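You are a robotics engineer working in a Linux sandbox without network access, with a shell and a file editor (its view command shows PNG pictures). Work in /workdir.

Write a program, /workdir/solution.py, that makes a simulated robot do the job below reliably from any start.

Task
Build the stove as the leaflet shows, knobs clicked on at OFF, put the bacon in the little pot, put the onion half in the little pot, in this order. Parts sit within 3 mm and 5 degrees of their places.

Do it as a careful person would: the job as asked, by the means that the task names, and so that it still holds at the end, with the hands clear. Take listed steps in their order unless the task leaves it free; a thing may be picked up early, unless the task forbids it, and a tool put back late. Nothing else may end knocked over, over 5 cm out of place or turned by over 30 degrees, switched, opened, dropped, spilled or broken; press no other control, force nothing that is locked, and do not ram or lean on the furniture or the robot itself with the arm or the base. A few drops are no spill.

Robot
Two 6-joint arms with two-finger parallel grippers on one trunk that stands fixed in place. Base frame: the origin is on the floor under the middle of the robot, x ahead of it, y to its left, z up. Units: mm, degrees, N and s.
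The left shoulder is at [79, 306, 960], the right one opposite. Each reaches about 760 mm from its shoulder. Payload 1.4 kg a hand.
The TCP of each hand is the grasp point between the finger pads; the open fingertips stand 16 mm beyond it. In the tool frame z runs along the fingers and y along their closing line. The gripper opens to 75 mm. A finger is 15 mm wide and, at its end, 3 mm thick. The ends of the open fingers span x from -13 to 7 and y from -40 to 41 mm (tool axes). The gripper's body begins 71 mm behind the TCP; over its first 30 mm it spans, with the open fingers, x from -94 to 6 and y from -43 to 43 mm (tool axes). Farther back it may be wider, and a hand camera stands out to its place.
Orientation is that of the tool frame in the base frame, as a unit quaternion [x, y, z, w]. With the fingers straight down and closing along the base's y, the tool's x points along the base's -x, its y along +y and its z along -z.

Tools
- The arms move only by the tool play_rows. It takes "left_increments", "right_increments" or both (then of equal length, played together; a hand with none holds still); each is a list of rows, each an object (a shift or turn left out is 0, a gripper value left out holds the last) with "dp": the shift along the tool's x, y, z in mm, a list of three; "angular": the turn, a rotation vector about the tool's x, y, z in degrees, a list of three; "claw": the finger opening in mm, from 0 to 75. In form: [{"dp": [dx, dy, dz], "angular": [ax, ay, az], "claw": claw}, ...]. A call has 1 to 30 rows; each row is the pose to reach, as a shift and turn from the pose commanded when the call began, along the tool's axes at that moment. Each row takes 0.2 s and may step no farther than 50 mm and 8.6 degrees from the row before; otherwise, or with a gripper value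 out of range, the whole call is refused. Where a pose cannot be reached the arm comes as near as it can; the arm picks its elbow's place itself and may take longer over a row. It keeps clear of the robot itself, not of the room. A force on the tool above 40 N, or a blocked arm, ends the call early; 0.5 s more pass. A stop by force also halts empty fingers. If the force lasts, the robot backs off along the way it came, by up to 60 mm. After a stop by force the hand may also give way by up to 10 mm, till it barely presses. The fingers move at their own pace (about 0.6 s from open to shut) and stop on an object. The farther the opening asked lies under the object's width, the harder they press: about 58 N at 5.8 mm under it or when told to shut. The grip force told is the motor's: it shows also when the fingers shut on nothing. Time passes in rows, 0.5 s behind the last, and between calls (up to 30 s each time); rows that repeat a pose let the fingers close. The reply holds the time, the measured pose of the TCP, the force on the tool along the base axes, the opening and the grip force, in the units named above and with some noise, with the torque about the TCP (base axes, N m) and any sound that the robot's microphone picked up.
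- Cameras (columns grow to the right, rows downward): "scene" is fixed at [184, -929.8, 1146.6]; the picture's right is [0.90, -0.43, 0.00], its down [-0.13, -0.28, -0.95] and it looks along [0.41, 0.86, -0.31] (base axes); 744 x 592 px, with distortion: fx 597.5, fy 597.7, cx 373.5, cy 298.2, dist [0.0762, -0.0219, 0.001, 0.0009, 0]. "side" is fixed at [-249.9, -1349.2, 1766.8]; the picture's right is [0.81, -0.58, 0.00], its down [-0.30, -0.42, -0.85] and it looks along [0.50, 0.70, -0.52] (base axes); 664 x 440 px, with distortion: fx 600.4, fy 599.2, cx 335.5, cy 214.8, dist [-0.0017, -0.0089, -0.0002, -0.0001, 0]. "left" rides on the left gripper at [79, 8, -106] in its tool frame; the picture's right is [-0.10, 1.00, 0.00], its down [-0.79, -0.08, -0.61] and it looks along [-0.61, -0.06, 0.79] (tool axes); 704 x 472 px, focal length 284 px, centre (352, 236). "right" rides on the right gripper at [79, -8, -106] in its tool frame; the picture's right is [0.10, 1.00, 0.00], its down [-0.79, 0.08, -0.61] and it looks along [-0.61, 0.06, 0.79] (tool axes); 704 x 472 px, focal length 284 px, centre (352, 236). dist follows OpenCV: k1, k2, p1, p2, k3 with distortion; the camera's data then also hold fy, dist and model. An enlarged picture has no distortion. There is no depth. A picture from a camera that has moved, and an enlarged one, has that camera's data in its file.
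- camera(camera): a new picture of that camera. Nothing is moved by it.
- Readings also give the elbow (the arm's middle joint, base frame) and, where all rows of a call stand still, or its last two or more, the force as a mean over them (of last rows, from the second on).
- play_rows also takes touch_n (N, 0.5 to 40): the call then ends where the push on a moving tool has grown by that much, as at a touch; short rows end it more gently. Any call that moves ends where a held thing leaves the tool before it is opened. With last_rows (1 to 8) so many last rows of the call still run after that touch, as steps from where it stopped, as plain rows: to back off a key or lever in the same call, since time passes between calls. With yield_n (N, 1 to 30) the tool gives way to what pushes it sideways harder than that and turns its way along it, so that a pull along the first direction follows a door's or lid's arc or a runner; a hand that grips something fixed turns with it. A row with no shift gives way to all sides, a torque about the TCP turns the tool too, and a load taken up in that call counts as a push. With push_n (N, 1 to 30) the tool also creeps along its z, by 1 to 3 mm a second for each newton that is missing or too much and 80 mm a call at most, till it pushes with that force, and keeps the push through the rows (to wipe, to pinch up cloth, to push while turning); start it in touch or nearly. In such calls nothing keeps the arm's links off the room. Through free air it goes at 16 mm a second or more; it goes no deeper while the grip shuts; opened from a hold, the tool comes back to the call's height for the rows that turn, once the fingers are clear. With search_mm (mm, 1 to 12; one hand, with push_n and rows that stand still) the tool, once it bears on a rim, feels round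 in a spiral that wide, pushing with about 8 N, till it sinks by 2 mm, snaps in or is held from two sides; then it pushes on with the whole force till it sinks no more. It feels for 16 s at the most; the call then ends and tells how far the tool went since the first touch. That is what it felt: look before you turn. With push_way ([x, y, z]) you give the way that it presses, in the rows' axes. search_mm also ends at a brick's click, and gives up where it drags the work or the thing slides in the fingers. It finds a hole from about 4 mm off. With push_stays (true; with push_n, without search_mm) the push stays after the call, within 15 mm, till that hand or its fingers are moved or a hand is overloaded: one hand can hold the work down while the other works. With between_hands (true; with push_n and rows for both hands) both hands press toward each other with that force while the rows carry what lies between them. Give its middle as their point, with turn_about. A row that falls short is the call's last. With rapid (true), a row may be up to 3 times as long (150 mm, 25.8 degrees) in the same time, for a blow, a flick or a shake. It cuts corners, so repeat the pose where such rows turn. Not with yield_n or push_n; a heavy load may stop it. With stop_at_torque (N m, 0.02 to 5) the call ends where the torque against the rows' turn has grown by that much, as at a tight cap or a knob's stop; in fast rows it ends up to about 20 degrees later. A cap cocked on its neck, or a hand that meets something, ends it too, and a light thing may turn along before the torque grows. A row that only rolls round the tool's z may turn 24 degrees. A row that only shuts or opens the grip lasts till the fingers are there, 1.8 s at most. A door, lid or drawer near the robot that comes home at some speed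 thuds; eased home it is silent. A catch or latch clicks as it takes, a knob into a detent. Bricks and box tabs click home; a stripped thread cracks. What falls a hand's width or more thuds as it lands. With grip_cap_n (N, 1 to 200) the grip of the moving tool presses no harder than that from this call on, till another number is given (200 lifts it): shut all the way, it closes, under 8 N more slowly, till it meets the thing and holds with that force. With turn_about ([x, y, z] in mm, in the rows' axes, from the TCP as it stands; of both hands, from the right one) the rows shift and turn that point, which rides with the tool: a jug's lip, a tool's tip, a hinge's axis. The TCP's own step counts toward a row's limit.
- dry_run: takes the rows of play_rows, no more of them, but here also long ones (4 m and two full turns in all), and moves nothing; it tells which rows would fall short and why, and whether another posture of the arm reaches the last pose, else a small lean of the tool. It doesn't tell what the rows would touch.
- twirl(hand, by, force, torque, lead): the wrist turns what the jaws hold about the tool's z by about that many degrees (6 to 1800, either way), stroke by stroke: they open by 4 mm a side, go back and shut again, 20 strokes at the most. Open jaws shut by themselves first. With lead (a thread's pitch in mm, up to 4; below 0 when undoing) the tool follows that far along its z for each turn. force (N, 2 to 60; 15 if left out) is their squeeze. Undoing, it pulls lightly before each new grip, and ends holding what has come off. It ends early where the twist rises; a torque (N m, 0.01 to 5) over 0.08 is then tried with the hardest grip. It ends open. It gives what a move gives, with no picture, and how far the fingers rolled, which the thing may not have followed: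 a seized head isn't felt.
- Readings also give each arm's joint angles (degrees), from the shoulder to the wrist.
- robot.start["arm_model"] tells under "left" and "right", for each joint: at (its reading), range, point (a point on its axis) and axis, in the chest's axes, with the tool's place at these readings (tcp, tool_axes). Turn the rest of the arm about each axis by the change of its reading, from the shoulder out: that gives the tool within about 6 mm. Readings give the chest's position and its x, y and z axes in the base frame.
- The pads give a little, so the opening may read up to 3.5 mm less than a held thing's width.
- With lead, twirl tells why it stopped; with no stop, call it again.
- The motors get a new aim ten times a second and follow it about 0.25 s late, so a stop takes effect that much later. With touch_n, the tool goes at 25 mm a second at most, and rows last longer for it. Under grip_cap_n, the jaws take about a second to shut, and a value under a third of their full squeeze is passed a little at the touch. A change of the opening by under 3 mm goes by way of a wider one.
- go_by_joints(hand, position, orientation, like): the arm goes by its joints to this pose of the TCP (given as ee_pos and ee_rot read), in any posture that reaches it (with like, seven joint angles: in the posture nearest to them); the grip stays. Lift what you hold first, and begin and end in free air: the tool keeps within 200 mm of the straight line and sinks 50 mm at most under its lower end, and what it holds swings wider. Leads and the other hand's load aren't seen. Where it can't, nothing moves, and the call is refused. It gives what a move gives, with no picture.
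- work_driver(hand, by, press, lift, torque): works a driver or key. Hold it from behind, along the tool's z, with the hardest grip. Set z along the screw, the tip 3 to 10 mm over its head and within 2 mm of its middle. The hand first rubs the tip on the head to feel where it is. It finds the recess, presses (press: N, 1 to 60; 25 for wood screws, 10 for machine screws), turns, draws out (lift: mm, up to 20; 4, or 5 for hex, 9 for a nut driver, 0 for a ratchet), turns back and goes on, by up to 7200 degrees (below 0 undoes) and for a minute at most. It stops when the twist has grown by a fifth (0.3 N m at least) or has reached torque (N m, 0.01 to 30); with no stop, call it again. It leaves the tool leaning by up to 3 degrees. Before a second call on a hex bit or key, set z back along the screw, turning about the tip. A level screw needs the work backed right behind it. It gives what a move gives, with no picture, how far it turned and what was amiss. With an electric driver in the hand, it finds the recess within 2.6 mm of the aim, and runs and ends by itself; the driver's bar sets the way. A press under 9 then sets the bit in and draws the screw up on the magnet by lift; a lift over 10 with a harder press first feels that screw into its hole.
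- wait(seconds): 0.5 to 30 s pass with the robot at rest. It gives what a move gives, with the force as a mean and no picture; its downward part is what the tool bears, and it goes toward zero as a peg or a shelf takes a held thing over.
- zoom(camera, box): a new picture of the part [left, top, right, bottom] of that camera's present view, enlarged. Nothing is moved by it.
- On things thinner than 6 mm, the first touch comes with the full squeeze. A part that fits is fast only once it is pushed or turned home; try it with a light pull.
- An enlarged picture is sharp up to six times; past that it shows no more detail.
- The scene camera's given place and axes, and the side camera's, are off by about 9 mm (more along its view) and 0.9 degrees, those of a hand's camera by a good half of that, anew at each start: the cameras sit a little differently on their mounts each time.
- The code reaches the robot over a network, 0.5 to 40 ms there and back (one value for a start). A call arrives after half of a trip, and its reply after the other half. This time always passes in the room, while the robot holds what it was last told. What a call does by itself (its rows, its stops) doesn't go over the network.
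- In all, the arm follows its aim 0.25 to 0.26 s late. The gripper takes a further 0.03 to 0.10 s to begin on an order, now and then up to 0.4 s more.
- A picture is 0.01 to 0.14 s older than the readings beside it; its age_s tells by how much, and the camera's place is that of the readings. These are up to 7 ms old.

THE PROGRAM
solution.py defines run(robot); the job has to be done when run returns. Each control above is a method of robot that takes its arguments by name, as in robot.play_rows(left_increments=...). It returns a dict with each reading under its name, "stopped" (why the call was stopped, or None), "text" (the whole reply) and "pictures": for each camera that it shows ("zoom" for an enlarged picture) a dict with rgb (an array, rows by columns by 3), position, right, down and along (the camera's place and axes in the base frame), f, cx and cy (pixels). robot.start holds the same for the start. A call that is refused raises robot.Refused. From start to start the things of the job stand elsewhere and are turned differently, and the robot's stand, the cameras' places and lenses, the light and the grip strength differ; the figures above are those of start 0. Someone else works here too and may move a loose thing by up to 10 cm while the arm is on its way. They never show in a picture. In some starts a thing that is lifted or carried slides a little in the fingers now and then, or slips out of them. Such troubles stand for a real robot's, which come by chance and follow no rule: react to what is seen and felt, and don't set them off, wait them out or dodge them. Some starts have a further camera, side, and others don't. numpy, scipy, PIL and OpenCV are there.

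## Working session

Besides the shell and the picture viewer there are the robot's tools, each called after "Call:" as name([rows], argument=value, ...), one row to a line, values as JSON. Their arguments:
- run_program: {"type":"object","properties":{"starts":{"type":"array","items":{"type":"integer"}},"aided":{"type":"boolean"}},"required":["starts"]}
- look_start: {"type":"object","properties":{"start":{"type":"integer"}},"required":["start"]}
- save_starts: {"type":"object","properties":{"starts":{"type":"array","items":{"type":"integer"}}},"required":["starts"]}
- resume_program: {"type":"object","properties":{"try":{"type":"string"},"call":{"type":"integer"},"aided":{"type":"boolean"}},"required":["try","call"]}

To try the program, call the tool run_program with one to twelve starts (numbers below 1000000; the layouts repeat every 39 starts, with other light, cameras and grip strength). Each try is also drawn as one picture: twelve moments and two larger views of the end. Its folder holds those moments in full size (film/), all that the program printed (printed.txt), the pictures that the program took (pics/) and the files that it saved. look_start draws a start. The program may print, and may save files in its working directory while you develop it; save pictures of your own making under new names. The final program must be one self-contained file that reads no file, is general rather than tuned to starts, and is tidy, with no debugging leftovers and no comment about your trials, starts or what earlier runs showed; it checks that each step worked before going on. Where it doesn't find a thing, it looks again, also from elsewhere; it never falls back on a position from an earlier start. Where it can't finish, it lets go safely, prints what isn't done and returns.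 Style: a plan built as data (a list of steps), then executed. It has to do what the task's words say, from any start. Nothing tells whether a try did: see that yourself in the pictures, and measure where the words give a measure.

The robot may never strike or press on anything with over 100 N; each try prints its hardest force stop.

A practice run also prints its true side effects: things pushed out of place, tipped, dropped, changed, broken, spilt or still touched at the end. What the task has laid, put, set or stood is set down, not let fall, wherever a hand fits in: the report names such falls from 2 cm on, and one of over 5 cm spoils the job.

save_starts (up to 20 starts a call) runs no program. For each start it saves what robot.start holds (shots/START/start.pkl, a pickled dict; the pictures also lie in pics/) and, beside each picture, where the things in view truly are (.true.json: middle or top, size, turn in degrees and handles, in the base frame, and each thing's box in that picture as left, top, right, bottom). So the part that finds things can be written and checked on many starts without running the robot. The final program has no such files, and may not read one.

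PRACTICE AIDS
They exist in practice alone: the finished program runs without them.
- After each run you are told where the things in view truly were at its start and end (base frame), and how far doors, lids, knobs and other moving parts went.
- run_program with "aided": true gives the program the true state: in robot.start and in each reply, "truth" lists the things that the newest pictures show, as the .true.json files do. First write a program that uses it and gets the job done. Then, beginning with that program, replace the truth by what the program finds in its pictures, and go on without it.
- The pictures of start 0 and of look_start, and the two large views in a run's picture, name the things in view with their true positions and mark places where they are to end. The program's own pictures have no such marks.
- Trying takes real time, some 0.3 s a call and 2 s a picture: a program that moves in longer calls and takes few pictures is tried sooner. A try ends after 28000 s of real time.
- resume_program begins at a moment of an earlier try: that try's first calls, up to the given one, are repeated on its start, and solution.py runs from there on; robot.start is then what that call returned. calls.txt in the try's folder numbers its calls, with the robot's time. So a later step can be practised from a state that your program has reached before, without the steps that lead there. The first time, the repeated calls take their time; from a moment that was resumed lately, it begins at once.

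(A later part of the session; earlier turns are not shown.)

```bash
cd /workdir && wc -l src/*.py && cat src/00_head.py src/10_geometry.py src/25_things.py
```

```text
    13 src/00_head.py
    95 src/10_geometry.py
   134 src/20_shapes_core.py
   162 src/25_things.py
   190 src/30_vision_core.py
    93 src/35_colours.py
    79 src/40_kinematics.py
    61 src/45_gripper.py
   291 src/50_arm.py
   147 src/55_scene.py
   169 src/60_seeing.py
   123 src/70_planning.py
   431 src/80_actions.py
    33 src/90_run.py
  2021 total
"""Build the table stove as its leaflet shows, then put the bacon and the onion half in the little pot."""

import itertools
import math
import re
from collections import namedtuple

import cv2
import numpy as np
from scipy.ndimage import maximum_filter
from scipy.spatial.transform import Rotation


# ---------------------------------------------------------------- geometry

UP = np.array([0.0, 0.0, 1.0])


def turn(vector):
    """Rotation matrix of a rotation vector given in degrees."""
    return cv2.Rodrigues(np.radians(np.asarray(vector, float)))[0]


def rot_x(angle):
    c, s = math.cos(math.radians(angle)), math.sin(math.radians(angle))
    return np.array([[1, 0, 0], [0, c, -s], [0, s, c]])


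def rot_y(angle):
    c, s = math.cos(math.radians(angle)), math.sin(math.radians(angle))
    return np.array([[c, 0, s], [0, 1, 0], [-s, 0, c]])


def rot_z(angle):
    c, s = math.cos(math.radians(angle)), math.sin(math.radians(angle))
    return np.array([[c, -s, 0], [s, c, 0], [0, 0, 1]])


def pointing(azimuth, tilt):
    """Tool axes with the fingers down, leant by tilt towards the azimuth and closing across it."""
    return rot_z(azimuth) @ rot_y(180 - tilt)


def turn_of(rotation):
    """Rotation vector, in degrees, of a rotation matrix."""
    return np.degrees(Rotation.from_matrix(rotation).as_rotvec())


def pose(rotation=None, position=None):
    result = np.eye(4)
    if rotation is not None:
        result[:3, :3] = rotation
    if position is not None:
        result[:3, 3] = position
    return result


def shift(x=0.0, y=0.0, z=0.0):
    return pose(None, (x, y, z))


def inverse(frame):
    return pose(frame[:3, :3].T, -frame[:3, :3].T @ frame[:3, 3])


def carry(frame, points):
    return np.asarray(points, float) @ frame[:3, :3].T + frame[:3, 3]


def nudged(frame, step):
    """The frame shifted by step[:3] and turned about its own origin by step[3:], in the outer axes."""
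    return pose(turn(step[3:]) @ frame[:3, :3], frame[:3, 3] + step[:3])


def difference(frame, start):
    """The step that nudged() needs to take start to frame."""
    return np.r_[frame[:3, 3] - start[:3, 3], turn_of(frame[:3, :3] @ start[:3, :3].T)]


def lever(axes, offset):
    """How a point at an offset shifts and turns for each step along and about the axes."""
    return np.block([[axes, np.radians(np.cross(axes.T, offset).T)], [np.zeros((3, 3)), axes]])


def unit(vectors):
    return vectors / np.maximum(np.linalg.norm(vectors, axis=-1, keepdims=True), 1e-9)


def length(vector):
    return float(np.linalg.norm(vector))


def wrap(angle, period=360.0):
    return (angle + period / 2) % period - period / 2


def heading(vector):
    return math.degrees(math.atan2(vector[1], vector[0]))


def yaw_of(frame):
    return heading(frame[:3, 0])


def lean_of(frame):
    return math.degrees(math.acos(min(1.0, max(-1.0, frame[2, 2]))))


# ---------------------------------------------------------------- the things of the job

# What the hand has to keep clear of: a rounded rectangle (or only its wall), solid from its top downward.
Block = namedtuple("Block", "frame top half radius wall", defaults=((0.0, 0.0), 0.0, 0.0))

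# A way to hold a part: at which azimuths, how wide it is there, how high the fingertips stand on it, and
# where the pads lie along and across the tool's azimuth.
Way = namedtuple("Way", "azimuths width tips outward aside", defaults=(0.0, 0.0))

# All tool poses round a part and their costs, by azimuth and variant, with each variant's width.
Holds = namedtuple("Holds", "poses costs widths")

# A kind of part. Its frame lies in the middle of its underside, and it looks the same after a turn by
# period (0 if round). Its weight and the squeeze that it bears are in N.
Kind = namedtuple("Kind", "name shape blocks radius height period weight squeeze holds colours")

HOME = np.eye(4)
AZIMUTHS, ALL_ROUND = range(0, 360, 5), range(0, 360, 10)
TILTS = (-45, -36, -27, -19, -10, 0, 8, 16, 22, 28, 33, 37, 41, 44, 47, 50, 53)
STOVE_HEIGHT, STOVE_HALF = 52.0, (165.0, 105.0)
BURNERS, STEMS = ((-82.0, 28.0), (82.0, 28.0)), ((-45.0, -76.0), (45.0, -76.0))
BOARD_HALF, BOARD_HEIGHT, BOARD_WALL = (160.0, 130.0), 9.0, (10.0, 39.0)
POT_FLOOR, POT_FLOOR_RADIUS = 4.0, 55.8
FIRM, GENTLE = 200, 14


def holds(*ways, tilts=TILTS):
    poses, costs, widths = [], [], []
    for way, tilt in itertools.product(ways, tilts):
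        for rank, tip in enumerate(way.tips):
            axes = pointing(0, tilt)
            height = tip + 5.5 * math.cos(math.radians(tilt)) + 6.0 * abs(math.sin(math.radians(tilt)))
            tool = pose(axes, [way.outward, way.aside, height] - 10.5 * axes[:, 2])
            poses.append([pose(rot_z(azimuth)) @ tool for azimuth in AZIMUTHS])
            costs.append(np.where(np.isin(AZIMUTHS, way.azimuths), 2.0 * rank + ((tilt - 10) / 22) ** 2, np.inf))
            widths.append(way.width)
    return Holds(np.swapaxes(poses, 0, 1), np.transpose(costs), np.array(widths))


def circle(radius, height, count=12):
    angles = (np.arange(count) + 0.5) * 2 * math.pi / count
    return np.c_[radius * np.cos(angles), radius * np.sin(angles), np.full(count, height)]


def rectangle(x, y, height):
    """Points along the sides of a rectangle of these half lengths."""
    marks = np.linspace(-0.85, 0.85, 5)
    return np.array([(a * x, b * y, height) for k in marks for end in (-1, 1) for a, b in ((k, end), (end, k))])


def stove_shape():
    shape = Shape(5).box((-165, 165), (-104.8, 104.8), (-45, 0), radius=4, crease=0, foot=False)
    for x, y in BURNERS:
        shape.lathe([(0, 0, -1), (54.9, 0, 0.5), (54.9, 3.6, 0.3), (53.1, 4.9, 0), (0, 4.9, -1)], (x, y, 0), 3)
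        shape.lathe([(0, 4.9, -1), (9.9, 4.9, 0), (9.9, 17, 0.5), (7.2, 19.2, 1), (0, 19.2, -1)], (x, y, 0), 1.5)
    for x, y in STEMS:
        shape.lathe([(0, 0, -1), (7.9, 0, 1), (7.9, 3, 1), (2.9, 3, -1), (2.9, 14.9, 0), (2, 16, 0), (0, 16, -1)],
                    (x, y, 0), 1.5)
    return shape


def board_shape():
    (x, y), (thickness, height) = BOARD_HALF, BOARD_WALL
    return Shape(6).box((-x, x), (-y, y), (0, BOARD_HEIGHT)).box((x - thickness, x), (-y, y), (0, height), foot=False)


def knob_kind():
    shape = Shape(1.5).lathe([(0, 0, -1), (15.9, 0, 1), (15.9, 13.3, 0.5), (14.6, 15.7, 0.5), (0, 15.7, -1)])
    shape.box((-4.1, 4.1), (-15.2, 15.2), (13.7, 26.6), radius=1.2, crease=0.2, foot=False)
    pointer = [(-1.5, 2, 26.6), (1.5, 2, 26.6), (1.5, 14.3, 26.6), (-1.5, 14.3, 26.6)]
    for i in range(4):
        shape.line(pointer[i - 1], pointer[i], UP, UP, crease=2, spacing=1)
    return Kind("knob", shape, [Block(HOME, 27, radius=16)], 16, 27, 360, 0.2, FIRM, holds(Way(ALL_ROUND, 32, (4, 7))),
                [(circle(10, 13), "black brown"), (circle(27, 12), "not black")])


def base_kind():
    shape = Shape(2).lathe([(10.5, 0, -1), (29, 0, 0.5), (29, 11.15, 1), (16.35, 11.15, 0.7), (16.35, 16.1, 1),
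                            (15, 18.2, 1), (10.5, 18.2, 1)])
    return Kind("alloy base", shape, [Block(HOME, 11, radius=28.5), Block(HOME, 18, radius=16.2)], 28.5, 18, 0, 0.6, FIRM,
                holds(Way(ALL_ROUND, 57, (3, 5))), [(circle(22, 11), "grey white"), (circle(39, 9), "not grey white")])


def ring_kind():
    shape = Shape(2).lathe([(17.3, 0, 0.5), (26.1, 0, 0.5), (26.1, 10.5, 0.5), (25.65, 11.25, 0.5), (18.15, 11.25, 1),
                            (17.3, 10.1, 1)])
    return Kind("brass ring", shape, [Block(HOME, 12, radius=25.5)], 25.5, 12, 0, 0.8, FIRM,
                holds(Way(ALL_ROUND, 51, (3, 5))), [(circle(21, 9), "brass"), (circle(36, 8), "not brass")])


def cover_kind():
    shape = Shape(2).lathe([(0, 0, -1), (15, 0, 0), (15, 5.1, -1), (27.8, 5.1, 1), (27.8, 12.5, 0.5), (0, 14, -1)])
    return Kind("black cover", shape, [Block(HOME, 14, radius=28)], 28, 14, 0, 1.0, FIRM,
                holds(Way(ALL_ROUND, 56, (3, 5))), [(circle(21, 12), "black grey"), (circle(39, 10), "not black grey")])


def support_kind():
    shape, blocks = Shape(3).lathe([(56.6, 0, 0), (63.4, 0, 0), (63.4, 6.6, 0.2), (56.6, 6.6, 0.2)]), []
    diagonals = (45, 135, 225, 315)
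    for angle in diagonals:
        upright = pose(rot_z(angle) @ rot_x(90))
        shape.prism([(56.9, 6.6), (62.9, 6.6), (62.9, 49.4), (56.9, 49.4)], -3.2, 3.2, upright, 0.5, 0)
        shape.prism([(31.3, 42.5), (57.9, 33.3), (57.9, 49.4), (31.3, 49.4)], -3.2, 3.2, upright, 0.5, 0)
        blocks.append(Block(pose(rot_z(angle)) @ shift(46.4), 50, (15.6, 3.2)))
    blocks.append(Block(HOME, 7, radius=59.1, wall=3.4))
    return Kind("pan support", shape, blocks, 62.5, 50, 90, 2.0, FIRM,
                holds(Way(diagonals, 6.4, (31,), outward=-53), Way(diagonals, 6.4, (31,), outward=50)),
                [(circle(59, 4, 24), "black brown"), (circle(74, 4), "not black"), (circle(42, 4), "not black")])


def pot_kind():
    shape = Shape(2).lathe([(0, 0, -1), (53.2, 0, 0), (60, 12.6, 0), (60.2, 53.2, -1), (61.2, 53.7, 0), (61.2, 55.7, 0),
                            (60.2, 56.2, 0), (58.4, 55.2, 1.5), (56.7, 4, -1), (0, 4, -1)], spacing=4)
    blocks = [Block(HOME, 57, radius=59, wall=3.5), Block(HOME, POT_FLOOR, radius=59)]
    for angle in (0, 180):
        shape.box((58.6, 77.8), (-17.5, 17.5), (42.6, 50.5), frame=pose(rot_z(angle)), radius=2, crease=0)
        blocks.append(Block(pose(rot_z(angle)) @ shift(69), 50.5, (9, 17.4)))
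    off_handles = [azimuth for azimuth in AZIMUTHS if abs(wrap(azimuth, 180)) <= 50]
    return Kind("little pot", shape, blocks, 61, 56, 180, 5.5, FIRM,
                holds(*[Way(off_handles, 3.5, (39,), aside=aside) for aside in (-59.3, 59.3)], tilts=TILTS[4:]),
                [(circle(46, 54), "cream board grey"), (circle(59, 25, 24), "red")])


def bacon_kind(lying):
    """The piece of bacon, lying as this rotation turns it."""
    x, y, height = np.abs(lying @ [38, 30, 27])
    shape = Shape(1.5)
    for layer in ((-13.2, 0.0), (0.0, 7.3), (7.3, 13.2)):
        shape.box((-18.6, 18.6), (-14.7, 14.7), layer, frame=pose(lying, UP * height / 2), radius=1.0, crease=0.4)
    tips = (height / 2 - 5, height - 11)
    return Kind("bacon", shape, [Block(HOME, height, (x / 2, y / 2))], math.hypot(x, y) / 2, height,
                180 if lying[2, 2] > 0.5 else 360, 0.3, GENTLE, holds(Way((0, 180), y, tips), Way((90, 270), x, tips)),
                [(circle(10, 22), "brown red black grey"), (circle(36, 14), "not brown red black grey")])


def onion_kind():
    dome = [(22 * math.cos(a), 4.5 + 23.7 * math.sin(a), 0) for a in np.radians(range(0, 90, 12))]
    shape = Shape(2).lathe([(0, 0, -1), (21, 0, 1), *dome, (3.5, 28.2, 1), (0, 28.2, -1)])
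    return Kind("onion half", shape, [Block(HOME, 28, radius=22)], 22, 28, 0, 0.3, GENTLE,
                holds(Way(ALL_ROUND, 44, (2.5, 4.5))),
                [(circle(13, 15), "white cream grey"), (circle(33, 12), "not white cream grey")])


STOVE, BOARD = stove_shape(), board_shape()
STOVE_BLOCKS = [Block(HOME, 0, STOVE_HALF)] + [
    Block(shift(*at), top, radius=radius) for places, tiers in ((BURNERS, ((55, 5), (10, 19))), (STEMS, ((8, 3), (4, 16))))
    for at in places for radius, top in tiers]
STOVE_COLOURS = [(rectangle(150, 92, 0), "white grey"), (rectangle(200, 140, 0), "not white")] + [
    (circle(38, 5, 6) + [*at, 0], "not board table") for at in BURNERS]
BOARD_BLOCKS = [Block(HOME, BOARD_HEIGHT, BOARD_HALF),
                Block(shift(BOARD_HALF[0] - BOARD_WALL[0] / 2), BOARD_WALL[1], (BOARD_WALL[0] / 2, BOARD_HALF[1]))]
BOARD_OUTLINE = np.array([(1, 1, 1), (-1, 1, 1), (-1, -1, 1), (1, -1, 1)]) * (*BOARD_HALF, BOARD_HEIGHT)
KNOB, BASE, RING, COVER, SUPPORT, POT, ONION = (
    make() for make in (knob_kind, base_kind, ring_kind, cover_kind, support_kind, pot_kind, onion_kind))
BACON, BACON_ON_SIDE, BACON_ON_END = (bacon_kind(lying) for lying in (np.eye(3), rot_x(90), rot_y(90)))
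FOOD = (BACON.name, ONION.name)

# The parts on the table, each with its ways of lying and its number, the easiest to tell first.
PARTS = (((POT,), 1), ((RING,), 2), ((SUPPORT,), 2), ((BASE,), 2), ((COVER,), 2), ((KNOB,), 2), ((ONION,), 1),
         ((BACON, BACON_ON_SIDE, BACON_ON_END), 1))
```

```bash
cd /workdir && cat src/40_kinematics.py src/45_gripper.py src/50_arm.py
```

```text
# ---------------------------------------------------------------- the arm's geometry

SIDES = {"left": 1, "right": -1}
SHOULDER = np.array([60.0, 300.0, 960.0])
SHOULDER_LINK, UPPER_ARM, FOREARM, WRIST_LINK, FOREARM_BEND = 20.0, 264.0, 252.24, 74.0, 103.76
WRIST_TO_TCP = np.array([44.0, 0.0, 166.3])
STRETCHED = FOREARM_BEND - 90
LOWEST = np.array([-145.0, -85.0, STRETCHED + 25, -85.0, 6.0, -115.0])
HIGHEST = np.array([170.0, 115.0, 165.0, 85.0, 174.0, 115.0])


def shoulder(side):
    return SHOULDER * [1, side, 1]


def chain(side, joints):
    """The tool's pose, and a point on each joint's axis with that axis."""
    swing = rot_z(-side * joints[0])
    points = [shoulder(side), shoulder(side) + swing[:, 0] * SHOULDER_LINK]
    points.append(points[1] + swing @ rot_y(joints[1])[:, 2] * UPPER_ARM)
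    points.append(points[2] + swing @ rot_y(joints[1] + joints[2] - FOREARM_BEND)[:, 0] * FOREARM)
    pitched = swing @ rot_y(joints[1] + joints[2] + joints[3])
    points += [points[3] + pitched[:, 2] * WRIST_LINK] * 2
    rotation = pitched @ rot_x(-side * (joints[4] - 90)) @ rot_z(-side * joints[5])
    axes = [-side * UP, *[swing[:, 1]] * 3, -side * pitched[:, 0], -side * rotation[:, 2]]
    return pose(rotation, points[4] + rotation @ WRIST_TO_TCP), np.array(points), np.array(axes)


def forward(side, joints):
    return chain(side, joints)[0]


def jacobian(side, joints, point):
    """How a point that rides with the tool shifts and turns for each degree of each joint."""
    _, points, axes = chain(side, joints)
    return np.c_[np.radians(np.cross(axes, point - points)), axes].T


def backward(side, tools):
    """Joint angles for one tool pose or an array of them. Out of reach, the elbow comes out below STRETCHED."""
    rotation = tools[..., :3, :3]
    wrist = tools[..., :3, 3] - rotation @ WRIST_TO_TCP - shoulder(side)
    swing = np.arctan2(wrist[..., 1], wrist[..., 0])
    cos, sin = np.cos(swing)[..., None], np.sin(swing)[..., None]
    out = cos * rotation[..., 0, :] + sin * rotation[..., 1, :]
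    across = cos * rotation[..., 1, :] - sin * rotation[..., 0, :]
    pitch = np.arctan2(out[..., 2], rotation[..., 2, 2]) % (2 * math.pi)
    sway, roll = -np.arcsin(np.clip(across[..., 2], -1, 1)), np.arctan2(across[..., 0], across[..., 1])
    far = np.hypot(wrist[..., 0], wrist[..., 1]) - SHOULDER_LINK - WRIST_LINK * np.sin(pitch)
    high = wrist[..., 2] - WRIST_LINK * np.cos(pitch)
    bend = (far ** 2 + high ** 2 - UPPER_ARM ** 2 - FOREARM ** 2) / (2 * UPPER_ARM * FOREARM)
    elbow = np.arccos(np.clip(bend, -1, 1))
    lift = np.arctan2(far, high) - np.arctan2(FOREARM * np.sin(elbow), UPPER_ARM + FOREARM * np.cos(elbow))
    joints = np.degrees(np.stack([-side * swing, lift, elbow, pitch - lift - elbow, -side * sway, -side * roll], -1))
    joints[..., 2] -= 100 * np.maximum(bend - 1, 0)
    return joints + [0, 0, STRETCHED, -STRETCHED, 90, 0]


def spare_travel(joints):
    """Degrees left to the nearest joint limit; below zero where a pose cannot be reached."""
    return np.minimum(joints - LOWEST, HIGHEST - joints).min(-1)


def weight_torques(side, joints):
    """Torques (N m) on the joints from the arm's own weight."""
    tool, points, axes = chain(side, joints)
    places = [points[1:3].mean(0), points[2:4].mean(0), points[3], points[4], carry(tool, [-44, 0, -120])]
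    torques = np.zeros(6)
    for place, weight, last in zip(places, (11.8, 9.8, 3.9, 3.9, 8.8), (2, 3, 4, 5, 6)):
        torques[:last] += (axes[:last] * np.cross(UP, place - points[:last])).sum(1) * weight / 1000
    return torques


def load_torques(side, joints, point):
    """Torques (N m) on the joints from each newton that hangs at a point of the tool."""
    tool, points, axes = chain(side, joints)
    return (axes * np.cross(UP, carry(tool, point) - points)).sum(1) / 1000


# ---------------------------------------------------------------- the gripper

# A finger's corners in the tool frame, with y counted from its pad.
FINGER_FRONT = np.array([(6, 0, 14.1), (6, 2.6, 14.1), (5.6, 7.6, -11.9), (6.6, 23.5, -52.9)])
FINGER_BACK = np.array([(-6.8, 0, 14.1), (-43.5, 1.7, -28.2), (-95, 0, -53)])
OPEN = 75.0


def on_finger(points, width, side):
    return (np.asarray(points, float) + [0, width / 2, 0]) * [1, side, 1]


def finger_edges(width):
    """The edges of both fingers that the hand's camera sees."""
    shape, facing = Shape(1.5), (1, 0, -1)
    for side in (-1, 1):
        corners = on_finger(np.vstack([FINGER_BACK[1::-1], FINGER_FRONT]), width, side)
        for i in range(5):
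            shape.line(corners[i], corners[i + 1], facing, facing, spacing=0.7 if i == 2 else None)
    return shape


def gripper_mask(view, tool, width):
    """The pixels that the hand itself covers."""
    hulls = [[(x, y, z) for x, z in ((8, -61), (8, -100), (-95, -72), (-95, -100)) for y in (-62, 62)]]
    for side in (-1, 1):
        waist = [FINGER_FRONT[2], (6, 0, -12), (-30, 0, -12)]
        hulls.append(on_finger([*FINGER_FRONT[:2], FINGER_BACK[0], *waist], width, side))
        hulls.append(on_finger([*waist, FINGER_FRONT[3], (6, 0, -62), (6, 23, -72), *FINGER_BACK[1:], (-95, 0, -62)],
                               width, side))
    mask = np.ones(view.rgb.shape[:2], np.uint8)
    for hull in hulls:
        pixels = np.clip(view.project(carry(tool, hull)), -20000, 20000).astype(np.int32)
        cv2.fillConvexPoly(mask, cv2.convexHull(pixels), 0)
    return (cv2.distanceTransform(mask, cv2.DIST_L2, 3) < view.f / 90 + 1).astype(np.uint8)


def camera_mount(picture, nominal, width):
    """The camera's true pose in the tool frame, from where the open fingers show in its picture."""
    view, fingers = View(picture, nominal), [(finger_edges(width), HOME)]
    depths = [pose(None, nominal[:3, 2] * depth) for depth in range(-12, 13, 3)]
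    fits = [refine([view], fingers, HOME, spread(5, 0.4), reach=1.5, start=frame)
            for _, frame in slide(view, fingers, depths, 14, grain=0.5, keep=4)]
    best = max(fits, key=lambda fit: fit.score)
    return best.score, inverse(best.frame) @ nominal


def hand_points(width):
    """Rows of point (tool frame) and padding that stand for the hand with its camera."""
    rows = []
    for side, z in itertools.product((-1, 1), (16, 12, 8, *range(3, -54, -7))):
        thickness = np.interp(-z, -FINGER_FRONT[1:, 2], FINGER_FRONT[1:, 1])
        back = np.interp(-z, (-16, 28, 41, 53), (-6.8, -43.5, -62, -95))
        section = [(x, thickness, z) for x in np.linspace(6, back, 1 + math.ceil((6 - back) / 14))]
        rows += [(*point, 0.0) for point in on_finger([*section, (6, 0, z), (back, 0, z)], width, side)]
    rows += [(x, y, -66, 6) for x in (2, -44, -90) for y in range(-56, 57, 16)]
    rows += [(x, 0, -113, 12) for x in (20, 40, 60)]
    rows += [(87 + x, y, -111 + z, 6) for x, z in ((-16, -2), (16, 2), (2, -16), (-2, 16)) for y in (-19, 0, 19)]
    return np.array(rows + [(-44, 0, z, 40) for z in (-110, -166, -240)] + [(-95, 0, -180, 45)])


# ---------------------------------------------------------------- where the arms truly are

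class Calibration:
    """A Kalman filter for the stove's place and for all that the motors' readings leave out.

    Each arm has 24 numbers: joint offsets, its footing, its tool's fitting, and offsets that hold for the
    present posture alone. Every sight of the stove corrects them, and the stove's top defines the level.
    """

    LASTING = [1, 1, 1, 3.5, 2.8, 2.8] + [6, 5, 2, 0.3, 1.0, 0.3] + [0.5, 0.5, 0.5, 0.2, 0.2, 0.15]
    PASSING = np.array([0.07, 0.06, 0.06, 0.1, 0.1, 0.09])
    STOVE_DOUBT = np.array([100.0, 100.0, 10.0, 20.0])

    def __init__(self):
        self.state = np.zeros(52)
        self.covariance = np.diag(np.r_[self.STOVE_DOUBT, np.tile(np.r_[self.LASTING, self.PASSING], 2)] ** 2)

    @staticmethod
    def share(side):
        return slice(4, 28) if side > 0 else slice(28, 52)

    def errors(self, side):
        return self.state[self.share(side)].reshape(4, 6)

    @property
    def stove(self):
        return pose(rot_z(self.state[3]), self.state[:3])

    def put_stove(self, frame):
        """Forget where the stove stood and start from this pose."""
        self.state[:4] = *frame[:3, 3], yaw_of(frame)
        self.covariance[:4] = self.covariance[:, :4] = 0
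        self.covariance[:4, :4] = np.diag(self.STOVE_DOUBT ** 2)

    def moved(self, side, travel):
        kept = 0.95 * math.exp(-travel / 25)
        passing = slice(self.share(side).stop - 6, self.share(side).stop)
        self.state[passing] *= kept
        self.covariance[passing] *= kept
        self.covariance[:, passing] *= kept
        self.covariance[passing, passing] += (1 - kept ** 2) * np.diag(self.PASSING ** 2)

    def sensitivity(self, view):
        """How the stove's pose as the view places it, less its estimate, changes with each number."""
        arm, point = view.arm, self.state[:3]
        joints = view.angles + arm.offsets
        tool, by_joints = arm.pose_of(joints), jacobian(arm.side, joints, point)
        result = np.zeros((6, 52))
        result[[0, 1, 2, 5], [0, 1, 2, 3]] = -1
        result[:, self.share(arm.side)] = np.hstack(
            [by_joints, lever(np.eye(3), point - shoulder(arm.side)), lever(tool[:3, :3], point - tool[:3, 3]), by_joints])
        return result

    def doubt(self, view):
        """Covariance of where the stove will show in the view."""
        rates = self.sensitivity(view)
        return rates @ self.covariance @ rates.T

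    def absorb(self, view, fit):
        seen, before = inverse(view.frame) @ fit.frame, self.state.copy()
        for _ in range(3):
            miss, rates = difference(view.arm.place(view).frame @ seen, self.stove), self.sensitivity(view)
            gain = self.covariance @ rates.T @ np.linalg.inv(rates @ self.covariance @ rates.T + 4 * fit.covariance)
            self.state = before - gain @ (miss - rates @ (self.state - before))
        self.covariance -= gain @ rates @ self.covariance
        self.covariance = (self.covariance + self.covariance.T) / 2
        view.arm.place(view)


# ---------------------------------------------------------------- moving an arm

class Trouble(Exception):
    """A step did not go as planned; the arm has to draw back and look again."""


class Arm:
    """One arm, steered joint by joint so that each joint's friction, play and sag can be made up for."""

    FRICTION, FRICTION_PER_TORQUE = np.array([0.3, 0.24, 0.33, 0.62, 0.67, 0.72]), np.array([0, 0.11, 0.09, 0.3, 0, 0])
    BIAS = np.array([0.0, -0.14, -0.14, -0.04, 0.0, 0.0])
    PLAY = np.array([0.17, 0.05, 0.01, 0.02, 0.08, 0.06])
    SAG = np.array([0.0, 0.06, 0.0, 0.72, 0.68, 0.0])
    GIVE = np.array([0.72, 0.72, 0.72, 5.7, 5.7, 5.7])
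    LEAST_STEP = np.array([0.12, 0.35, 0.5, 0.4, 0.3, 0.4])

    def __init__(self, robot, hand, calibration):
        self.robot, self.hand, self.side, self.calibration = robot, hand, SIDES[hand], calibration
        self.held, self.grip, self.heard, self.shunned = None, HOME, "", []
        self.slack, self.trim = np.zeros(6), np.zeros(6)
        self.order = self.motors = backward(self.side, self.reading(robot.start))
        self.width = robot.start[hand + "_width"]
        picture = robot.start["pictures"][hand]
        self.nominal_mount = inverse(self.reading(robot.start)) @ camera_frame(picture)
        self.mount_score, self.mount = camera_mount(picture, self.nominal_mount, self.width)

    def reading(self, reply):
        return pose(Rotation.from_quat(reply[self.hand + "_ee_rot"]).as_matrix(), reply[self.hand + "_ee_pos"])

    def turned_to(self, motors):
        self.slack = np.clip(self.slack - (motors - self.motors), -self.PLAY, self.PLAY)
        self.motors = motors

    @property
    def offsets(self):
        errors = self.calibration.errors(self.side)
        return errors[0] + errors[3]

    def burden(self, joints, push=0.0):
        """Torques from the held part's weight, and from pushing it down with so many newtons."""
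        weight = self.held.kind.weight if self.held else 0.0
        return (weight - push) * load_torques(self.side, joints, self.grip[:3, 3])

    @property
    def angles(self):
        return self.motors + self.slack + self.SAG * (weight_torques(self.side, self.motors) + self.burden(self.motors))

    @property
    def joints(self):
        return self.angles + self.offsets

    @property
    def tool(self):
        return self.pose_of(self.joints)

    def ends(self):
        errors, foot = self.calibration.errors(self.side), pose(None, shoulder(self.side))
        return nudged(foot, errors[1]) @ inverse(foot), nudged(HOME, errors[2])

    def pose_of(self, joints):
        footing, fitting = self.ends()
        return footing @ forward(self.side, joints) @ fitting

    def joints_for(self, tools):
        footing, fitting = self.ends()
        return backward(self.side, inverse(footing) @ tools @ inverse(fitting))

    def spare(self, joints):
        return spare_travel(joints - self.offsets)

    def nearly(self, tool, pivot=None, least_bend=25):
        """Joints for a pose, with the tool leant outward, about itself or a pivot, by as much as it takes to reach."""
        about = shift(*tool[:3, 3] if pivot is None else pivot)
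        axis = np.cross(unit((about[:3, 3] - shoulder(self.side)) * [1, 1, 0]), UP)
        leans = np.tile(HOME, (350, 1, 1))
        leans[:, :3, :3] = Rotation.from_rotvec(np.outer(np.arange(350) / 10, axis), True).as_matrix()
        joints = self.joints_for(about @ leans @ inverse(about) @ tool) - self.offsets
        lacking = np.maximum(STRETCHED + least_bend - joints[:, 2], 0) + np.maximum(joints[:, 3] - HIGHEST[3], 0)
        return np.clip(joints[np.argmin(lacking)], LOWEST, HIGHEST) + self.offsets

    def stance(self, azimuth, distance, height, tilt, twist, pivot=None):
        """Joints for an easy pose given from the shoulder, with angles counted away from the other arm."""
        place = shoulder(self.side) * [1, 1, 0] + rot_z(self.side * azimuth) @ [distance, 0, height]
        return self.nearly(pose(pointing(self.side * (azimuth + twist), tilt), place), pivot, 36)

    def straight(self, tool, first, last, way=UP):
        """Joint waypoints on a line from a pose, from one distance along it to another."""
        distances = np.linspace(first, last, 2 + int(abs(last - first) / 15))
        return [self.nearly(shift(*way * distance) @ tool) for distance in distances]

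    def aimed(self, point, target):
        """Joints that bring a point of the tool to a target by the shoulder and the wrist alone."""
        joints, used = self.joints, [1, 3, 4]
        for _ in range(3):
            now = carry(self.pose_of(joints), point)
            joints[used] += np.linalg.solve(jacobian(self.side, joints, now)[:3, used], target - now)
        return joints

    def blend(self, motors, tool):
        """Take in a reading of the joints and one of the tool's pose."""
        rates = jacobian(self.side, motors, tool[:3, 3])
        miss = difference(tool, forward(self.side, motors))
        self.turned_to(motors + np.linalg.solve(rates.T @ rates + np.eye(6), rates.T @ miss))

    def call(self, control, **arguments):
        """Use a control that moves the arm, and take in the readings that it gives."""
        try:
            reply = control(**arguments)
        except self.robot.Refused as refusal:
            raise Trouble(f"the {self.hand} arm cannot move: {refusal}") from refusal
        before = self.motors
        self.blend(np.delete(reply[self.hand + "_joint angles"], 2), self.reading(reply))
        self.calibration.moved(self.side, np.abs(self.motors - before).sum())
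        self.width = reply[self.hand + "_width"]
        self.heard += str(reply.get("heard", ""))
        self.reply = reply  #DBG
        return reply

    def anchor(self, motors):
        """Give the arm an order in absolute terms, from which all later rows count."""
        motors = np.clip(motors, LOWEST, HIGHEST)
        tool = forward(self.side, motors)
        reply = self.call(self.robot.go_by_joints, hand=self.hand, like=np.insert(motors, 2, 0.0).tolist(),
                          position=tool[:3, 3].tolist(), orientation=Rotation.from_matrix(tool[:3, :3]).as_quat().tolist())
        self.order = self.motors if reply["stopped"] else motors

    def rows_between(self, start, end):
        """The joint orders after start up to end, in steps that a row can take."""
        step = difference(forward(self.side, end), forward(self.side, start))
        if length(step[:3]) < 49.5 and length(step[3:]) < 8.5:
            return [end]
        middle = (start + end) / 2
        return self.rows_between(start, middle) + self.rows_between(middle, end)

    def play(self, orders, claw=None, **options):
        """Play joint orders, one for each row."""
        steps = [step for start, end in zip([self.order, *orders], orders) for step in self.rows_between(start, end)]
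        for chunk in np.array_split(steps, math.ceil(len(steps) / 30)):
            origin = inverse(forward(self.side, self.order))
            moves = [origin @ forward(self.side, order) for order in chunk]
            rows = [{"dp": move[:3, 3].tolist(), "angular": turn_of(move[:3, :3]).tolist()} for move in moves]
            if claw is not None:
                rows[0]["claw"] = float(claw)
            reply = self.call(self.robot.play_rows, **{self.hand + "_increments": rows}, **options)
            debug_play(self, reply)  #DBG
            fell_short = re.search(rf"as far as the arm can: row [\d, ]*\b{len(rows)} \(", reply["text"])
            self.order = self.motors if reply["stopped"] or fell_short else chunk[-1]
            if reply["stopped"] or fell_short:
                raise Trouble(f"the {self.hand} arm did not get there: {reply['stopped'] or 'out of reach'}")

    def follow(self, path, rest=1, push=0.0, **options):
        """Follow joint angles row by row, each joint ordered ahead by what its friction will take."""
        now, ways, orders = self.joints, np.zeros(6), []
        for joints in path:
            moving = (np.sign(joints - now) * ways > 0) | (np.abs(joints - now) > 0.4 * self.LEAST_STEP)
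            ways, now = np.where(moving, np.sign(joints - now), ways), np.where(moving, joints, now)
            torques = weight_torques(self.side, now) + self.burden(now)
            motors = now - self.offsets - self.SAG * torques + np.where(ways, ways * self.PLAY, -self.slack)
            friction = self.FRICTION + self.FRICTION_PER_TORQUE * np.abs(torques)
            orders.append(motors + ways * friction + self.BIAS + self.trim - self.GIVE * self.burden(now, push))
        self.play(orders + orders[-1:] * rest, **options)
        self.slack = np.where(ways, -ways * self.PLAY, self.slack)
        self.calibration.moved(self.side, np.abs(np.diff(path, axis=0)).sum())
        debug_follow(self, motors, ways, path, push)  #DBG

    def correct(self, joints):
        """Make a small move in free air; what the joints stay behind is added to the next orders."""
        asked = np.abs(joints - self.joints) > 0.4 * self.LEAST_STEP
        self.follow([joints])
        behind = np.clip((joints - self.joints) * asked, -2, 2)
        self.trim = self.trim + 0.8 * (behind - np.clip(behind, -0.12, 0.12))

    def timed(self, waypoints, pace):
        """Rows along joint waypoints at pace mm a row, starting and ending gently.

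        The nearer the elbow is to its stretch, the slower it has to turn, or it swings past its reading.
        """
        dense = np.vstack([np.linspace(a, b, 2 + int(np.abs(b - a).max() / 3), endpoint=False)
                           for a, b in zip(waypoints, waypoints[1:])] + [waypoints[-1]])
        tools = [forward(self.side, joints) for joints in dense]
        steps = np.array([difference(a, b) for a, b in zip(tools[1:], tools)])
        steps = np.maximum(np.linalg.norm(steps[:, :3], axis=1), 5.8 * np.linalg.norm(steps[:, 3:], axis=1))
        for_elbow = np.abs(np.diff(300 / np.maximum(dense[:, 2] - STRETCHED, 8)))
        rows = np.r_[0, np.cumsum(np.maximum(steps / pace, for_elbow) + 1e-6)]
        speeds = np.arange(math.ceil(rows[-1] + 1.5)) + 0.5
        speeds = np.minimum(np.minimum(speeds, speeds[::-1]) / 1.8, 1)
        marks = np.cumsum(speeds) / speeds.sum() * rows[-1]
        marks = np.r_[marks, np.full(3 * (dense[-1, 2] < 40), rows[-1])]
        return list(np.stack([np.interp(marks, rows, column) for column in dense.T], 1))

    def glide(self, *legs, **options):
        """Move along legs, each given as (joint waypoints, pace)."""
        path = [self.joints]
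        for waypoints, pace in legs:
            path += self.timed([path[-1], *waypoints], pace)
        self.follow(path[1:], **options)

    def place(self, view):
        view.frame = self.pose_of(view.angles + self.offsets) @ self.mount
        return view

    def look(self, at=None, size=None):
        """A picture from the hand: all of its view, or size mm round a point."""
        if size is None:
            reply = self.robot.camera(camera=self.hand)
        else:
            lens = self.robot.start["pictures"][self.hand]
            whole = np.array(lens["rgb"].shape[1::-1])
            local = carry(inverse(self.tool @ self.mount), at)
            half = whole / 2 * np.clip(lens["f"] * size / max(local[2], 1.0) / whole[1], 1 / 6, 1)
            middle = np.clip(local[:2] / max(local[2], 1.0) * lens["f"] + whole / 2, half, whole - half)
            box = np.r_[middle - half, middle + half].round().astype(int).tolist()
            reply = self.robot.zoom(camera=self.hand, box=box)
        picture = reply["pictures"][self.hand if size is None else "zoom"]
        self.blend(self.motors, camera_frame(picture) @ inverse(self.nominal_mount))
        view = View(picture)
        view.arm, view.angles = self, self.angles
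        view.blind = gripper_mask(self.place(view), self.tool, self.width)
        debug_look(self, view, picture, reply)  #DBG
        return view
```

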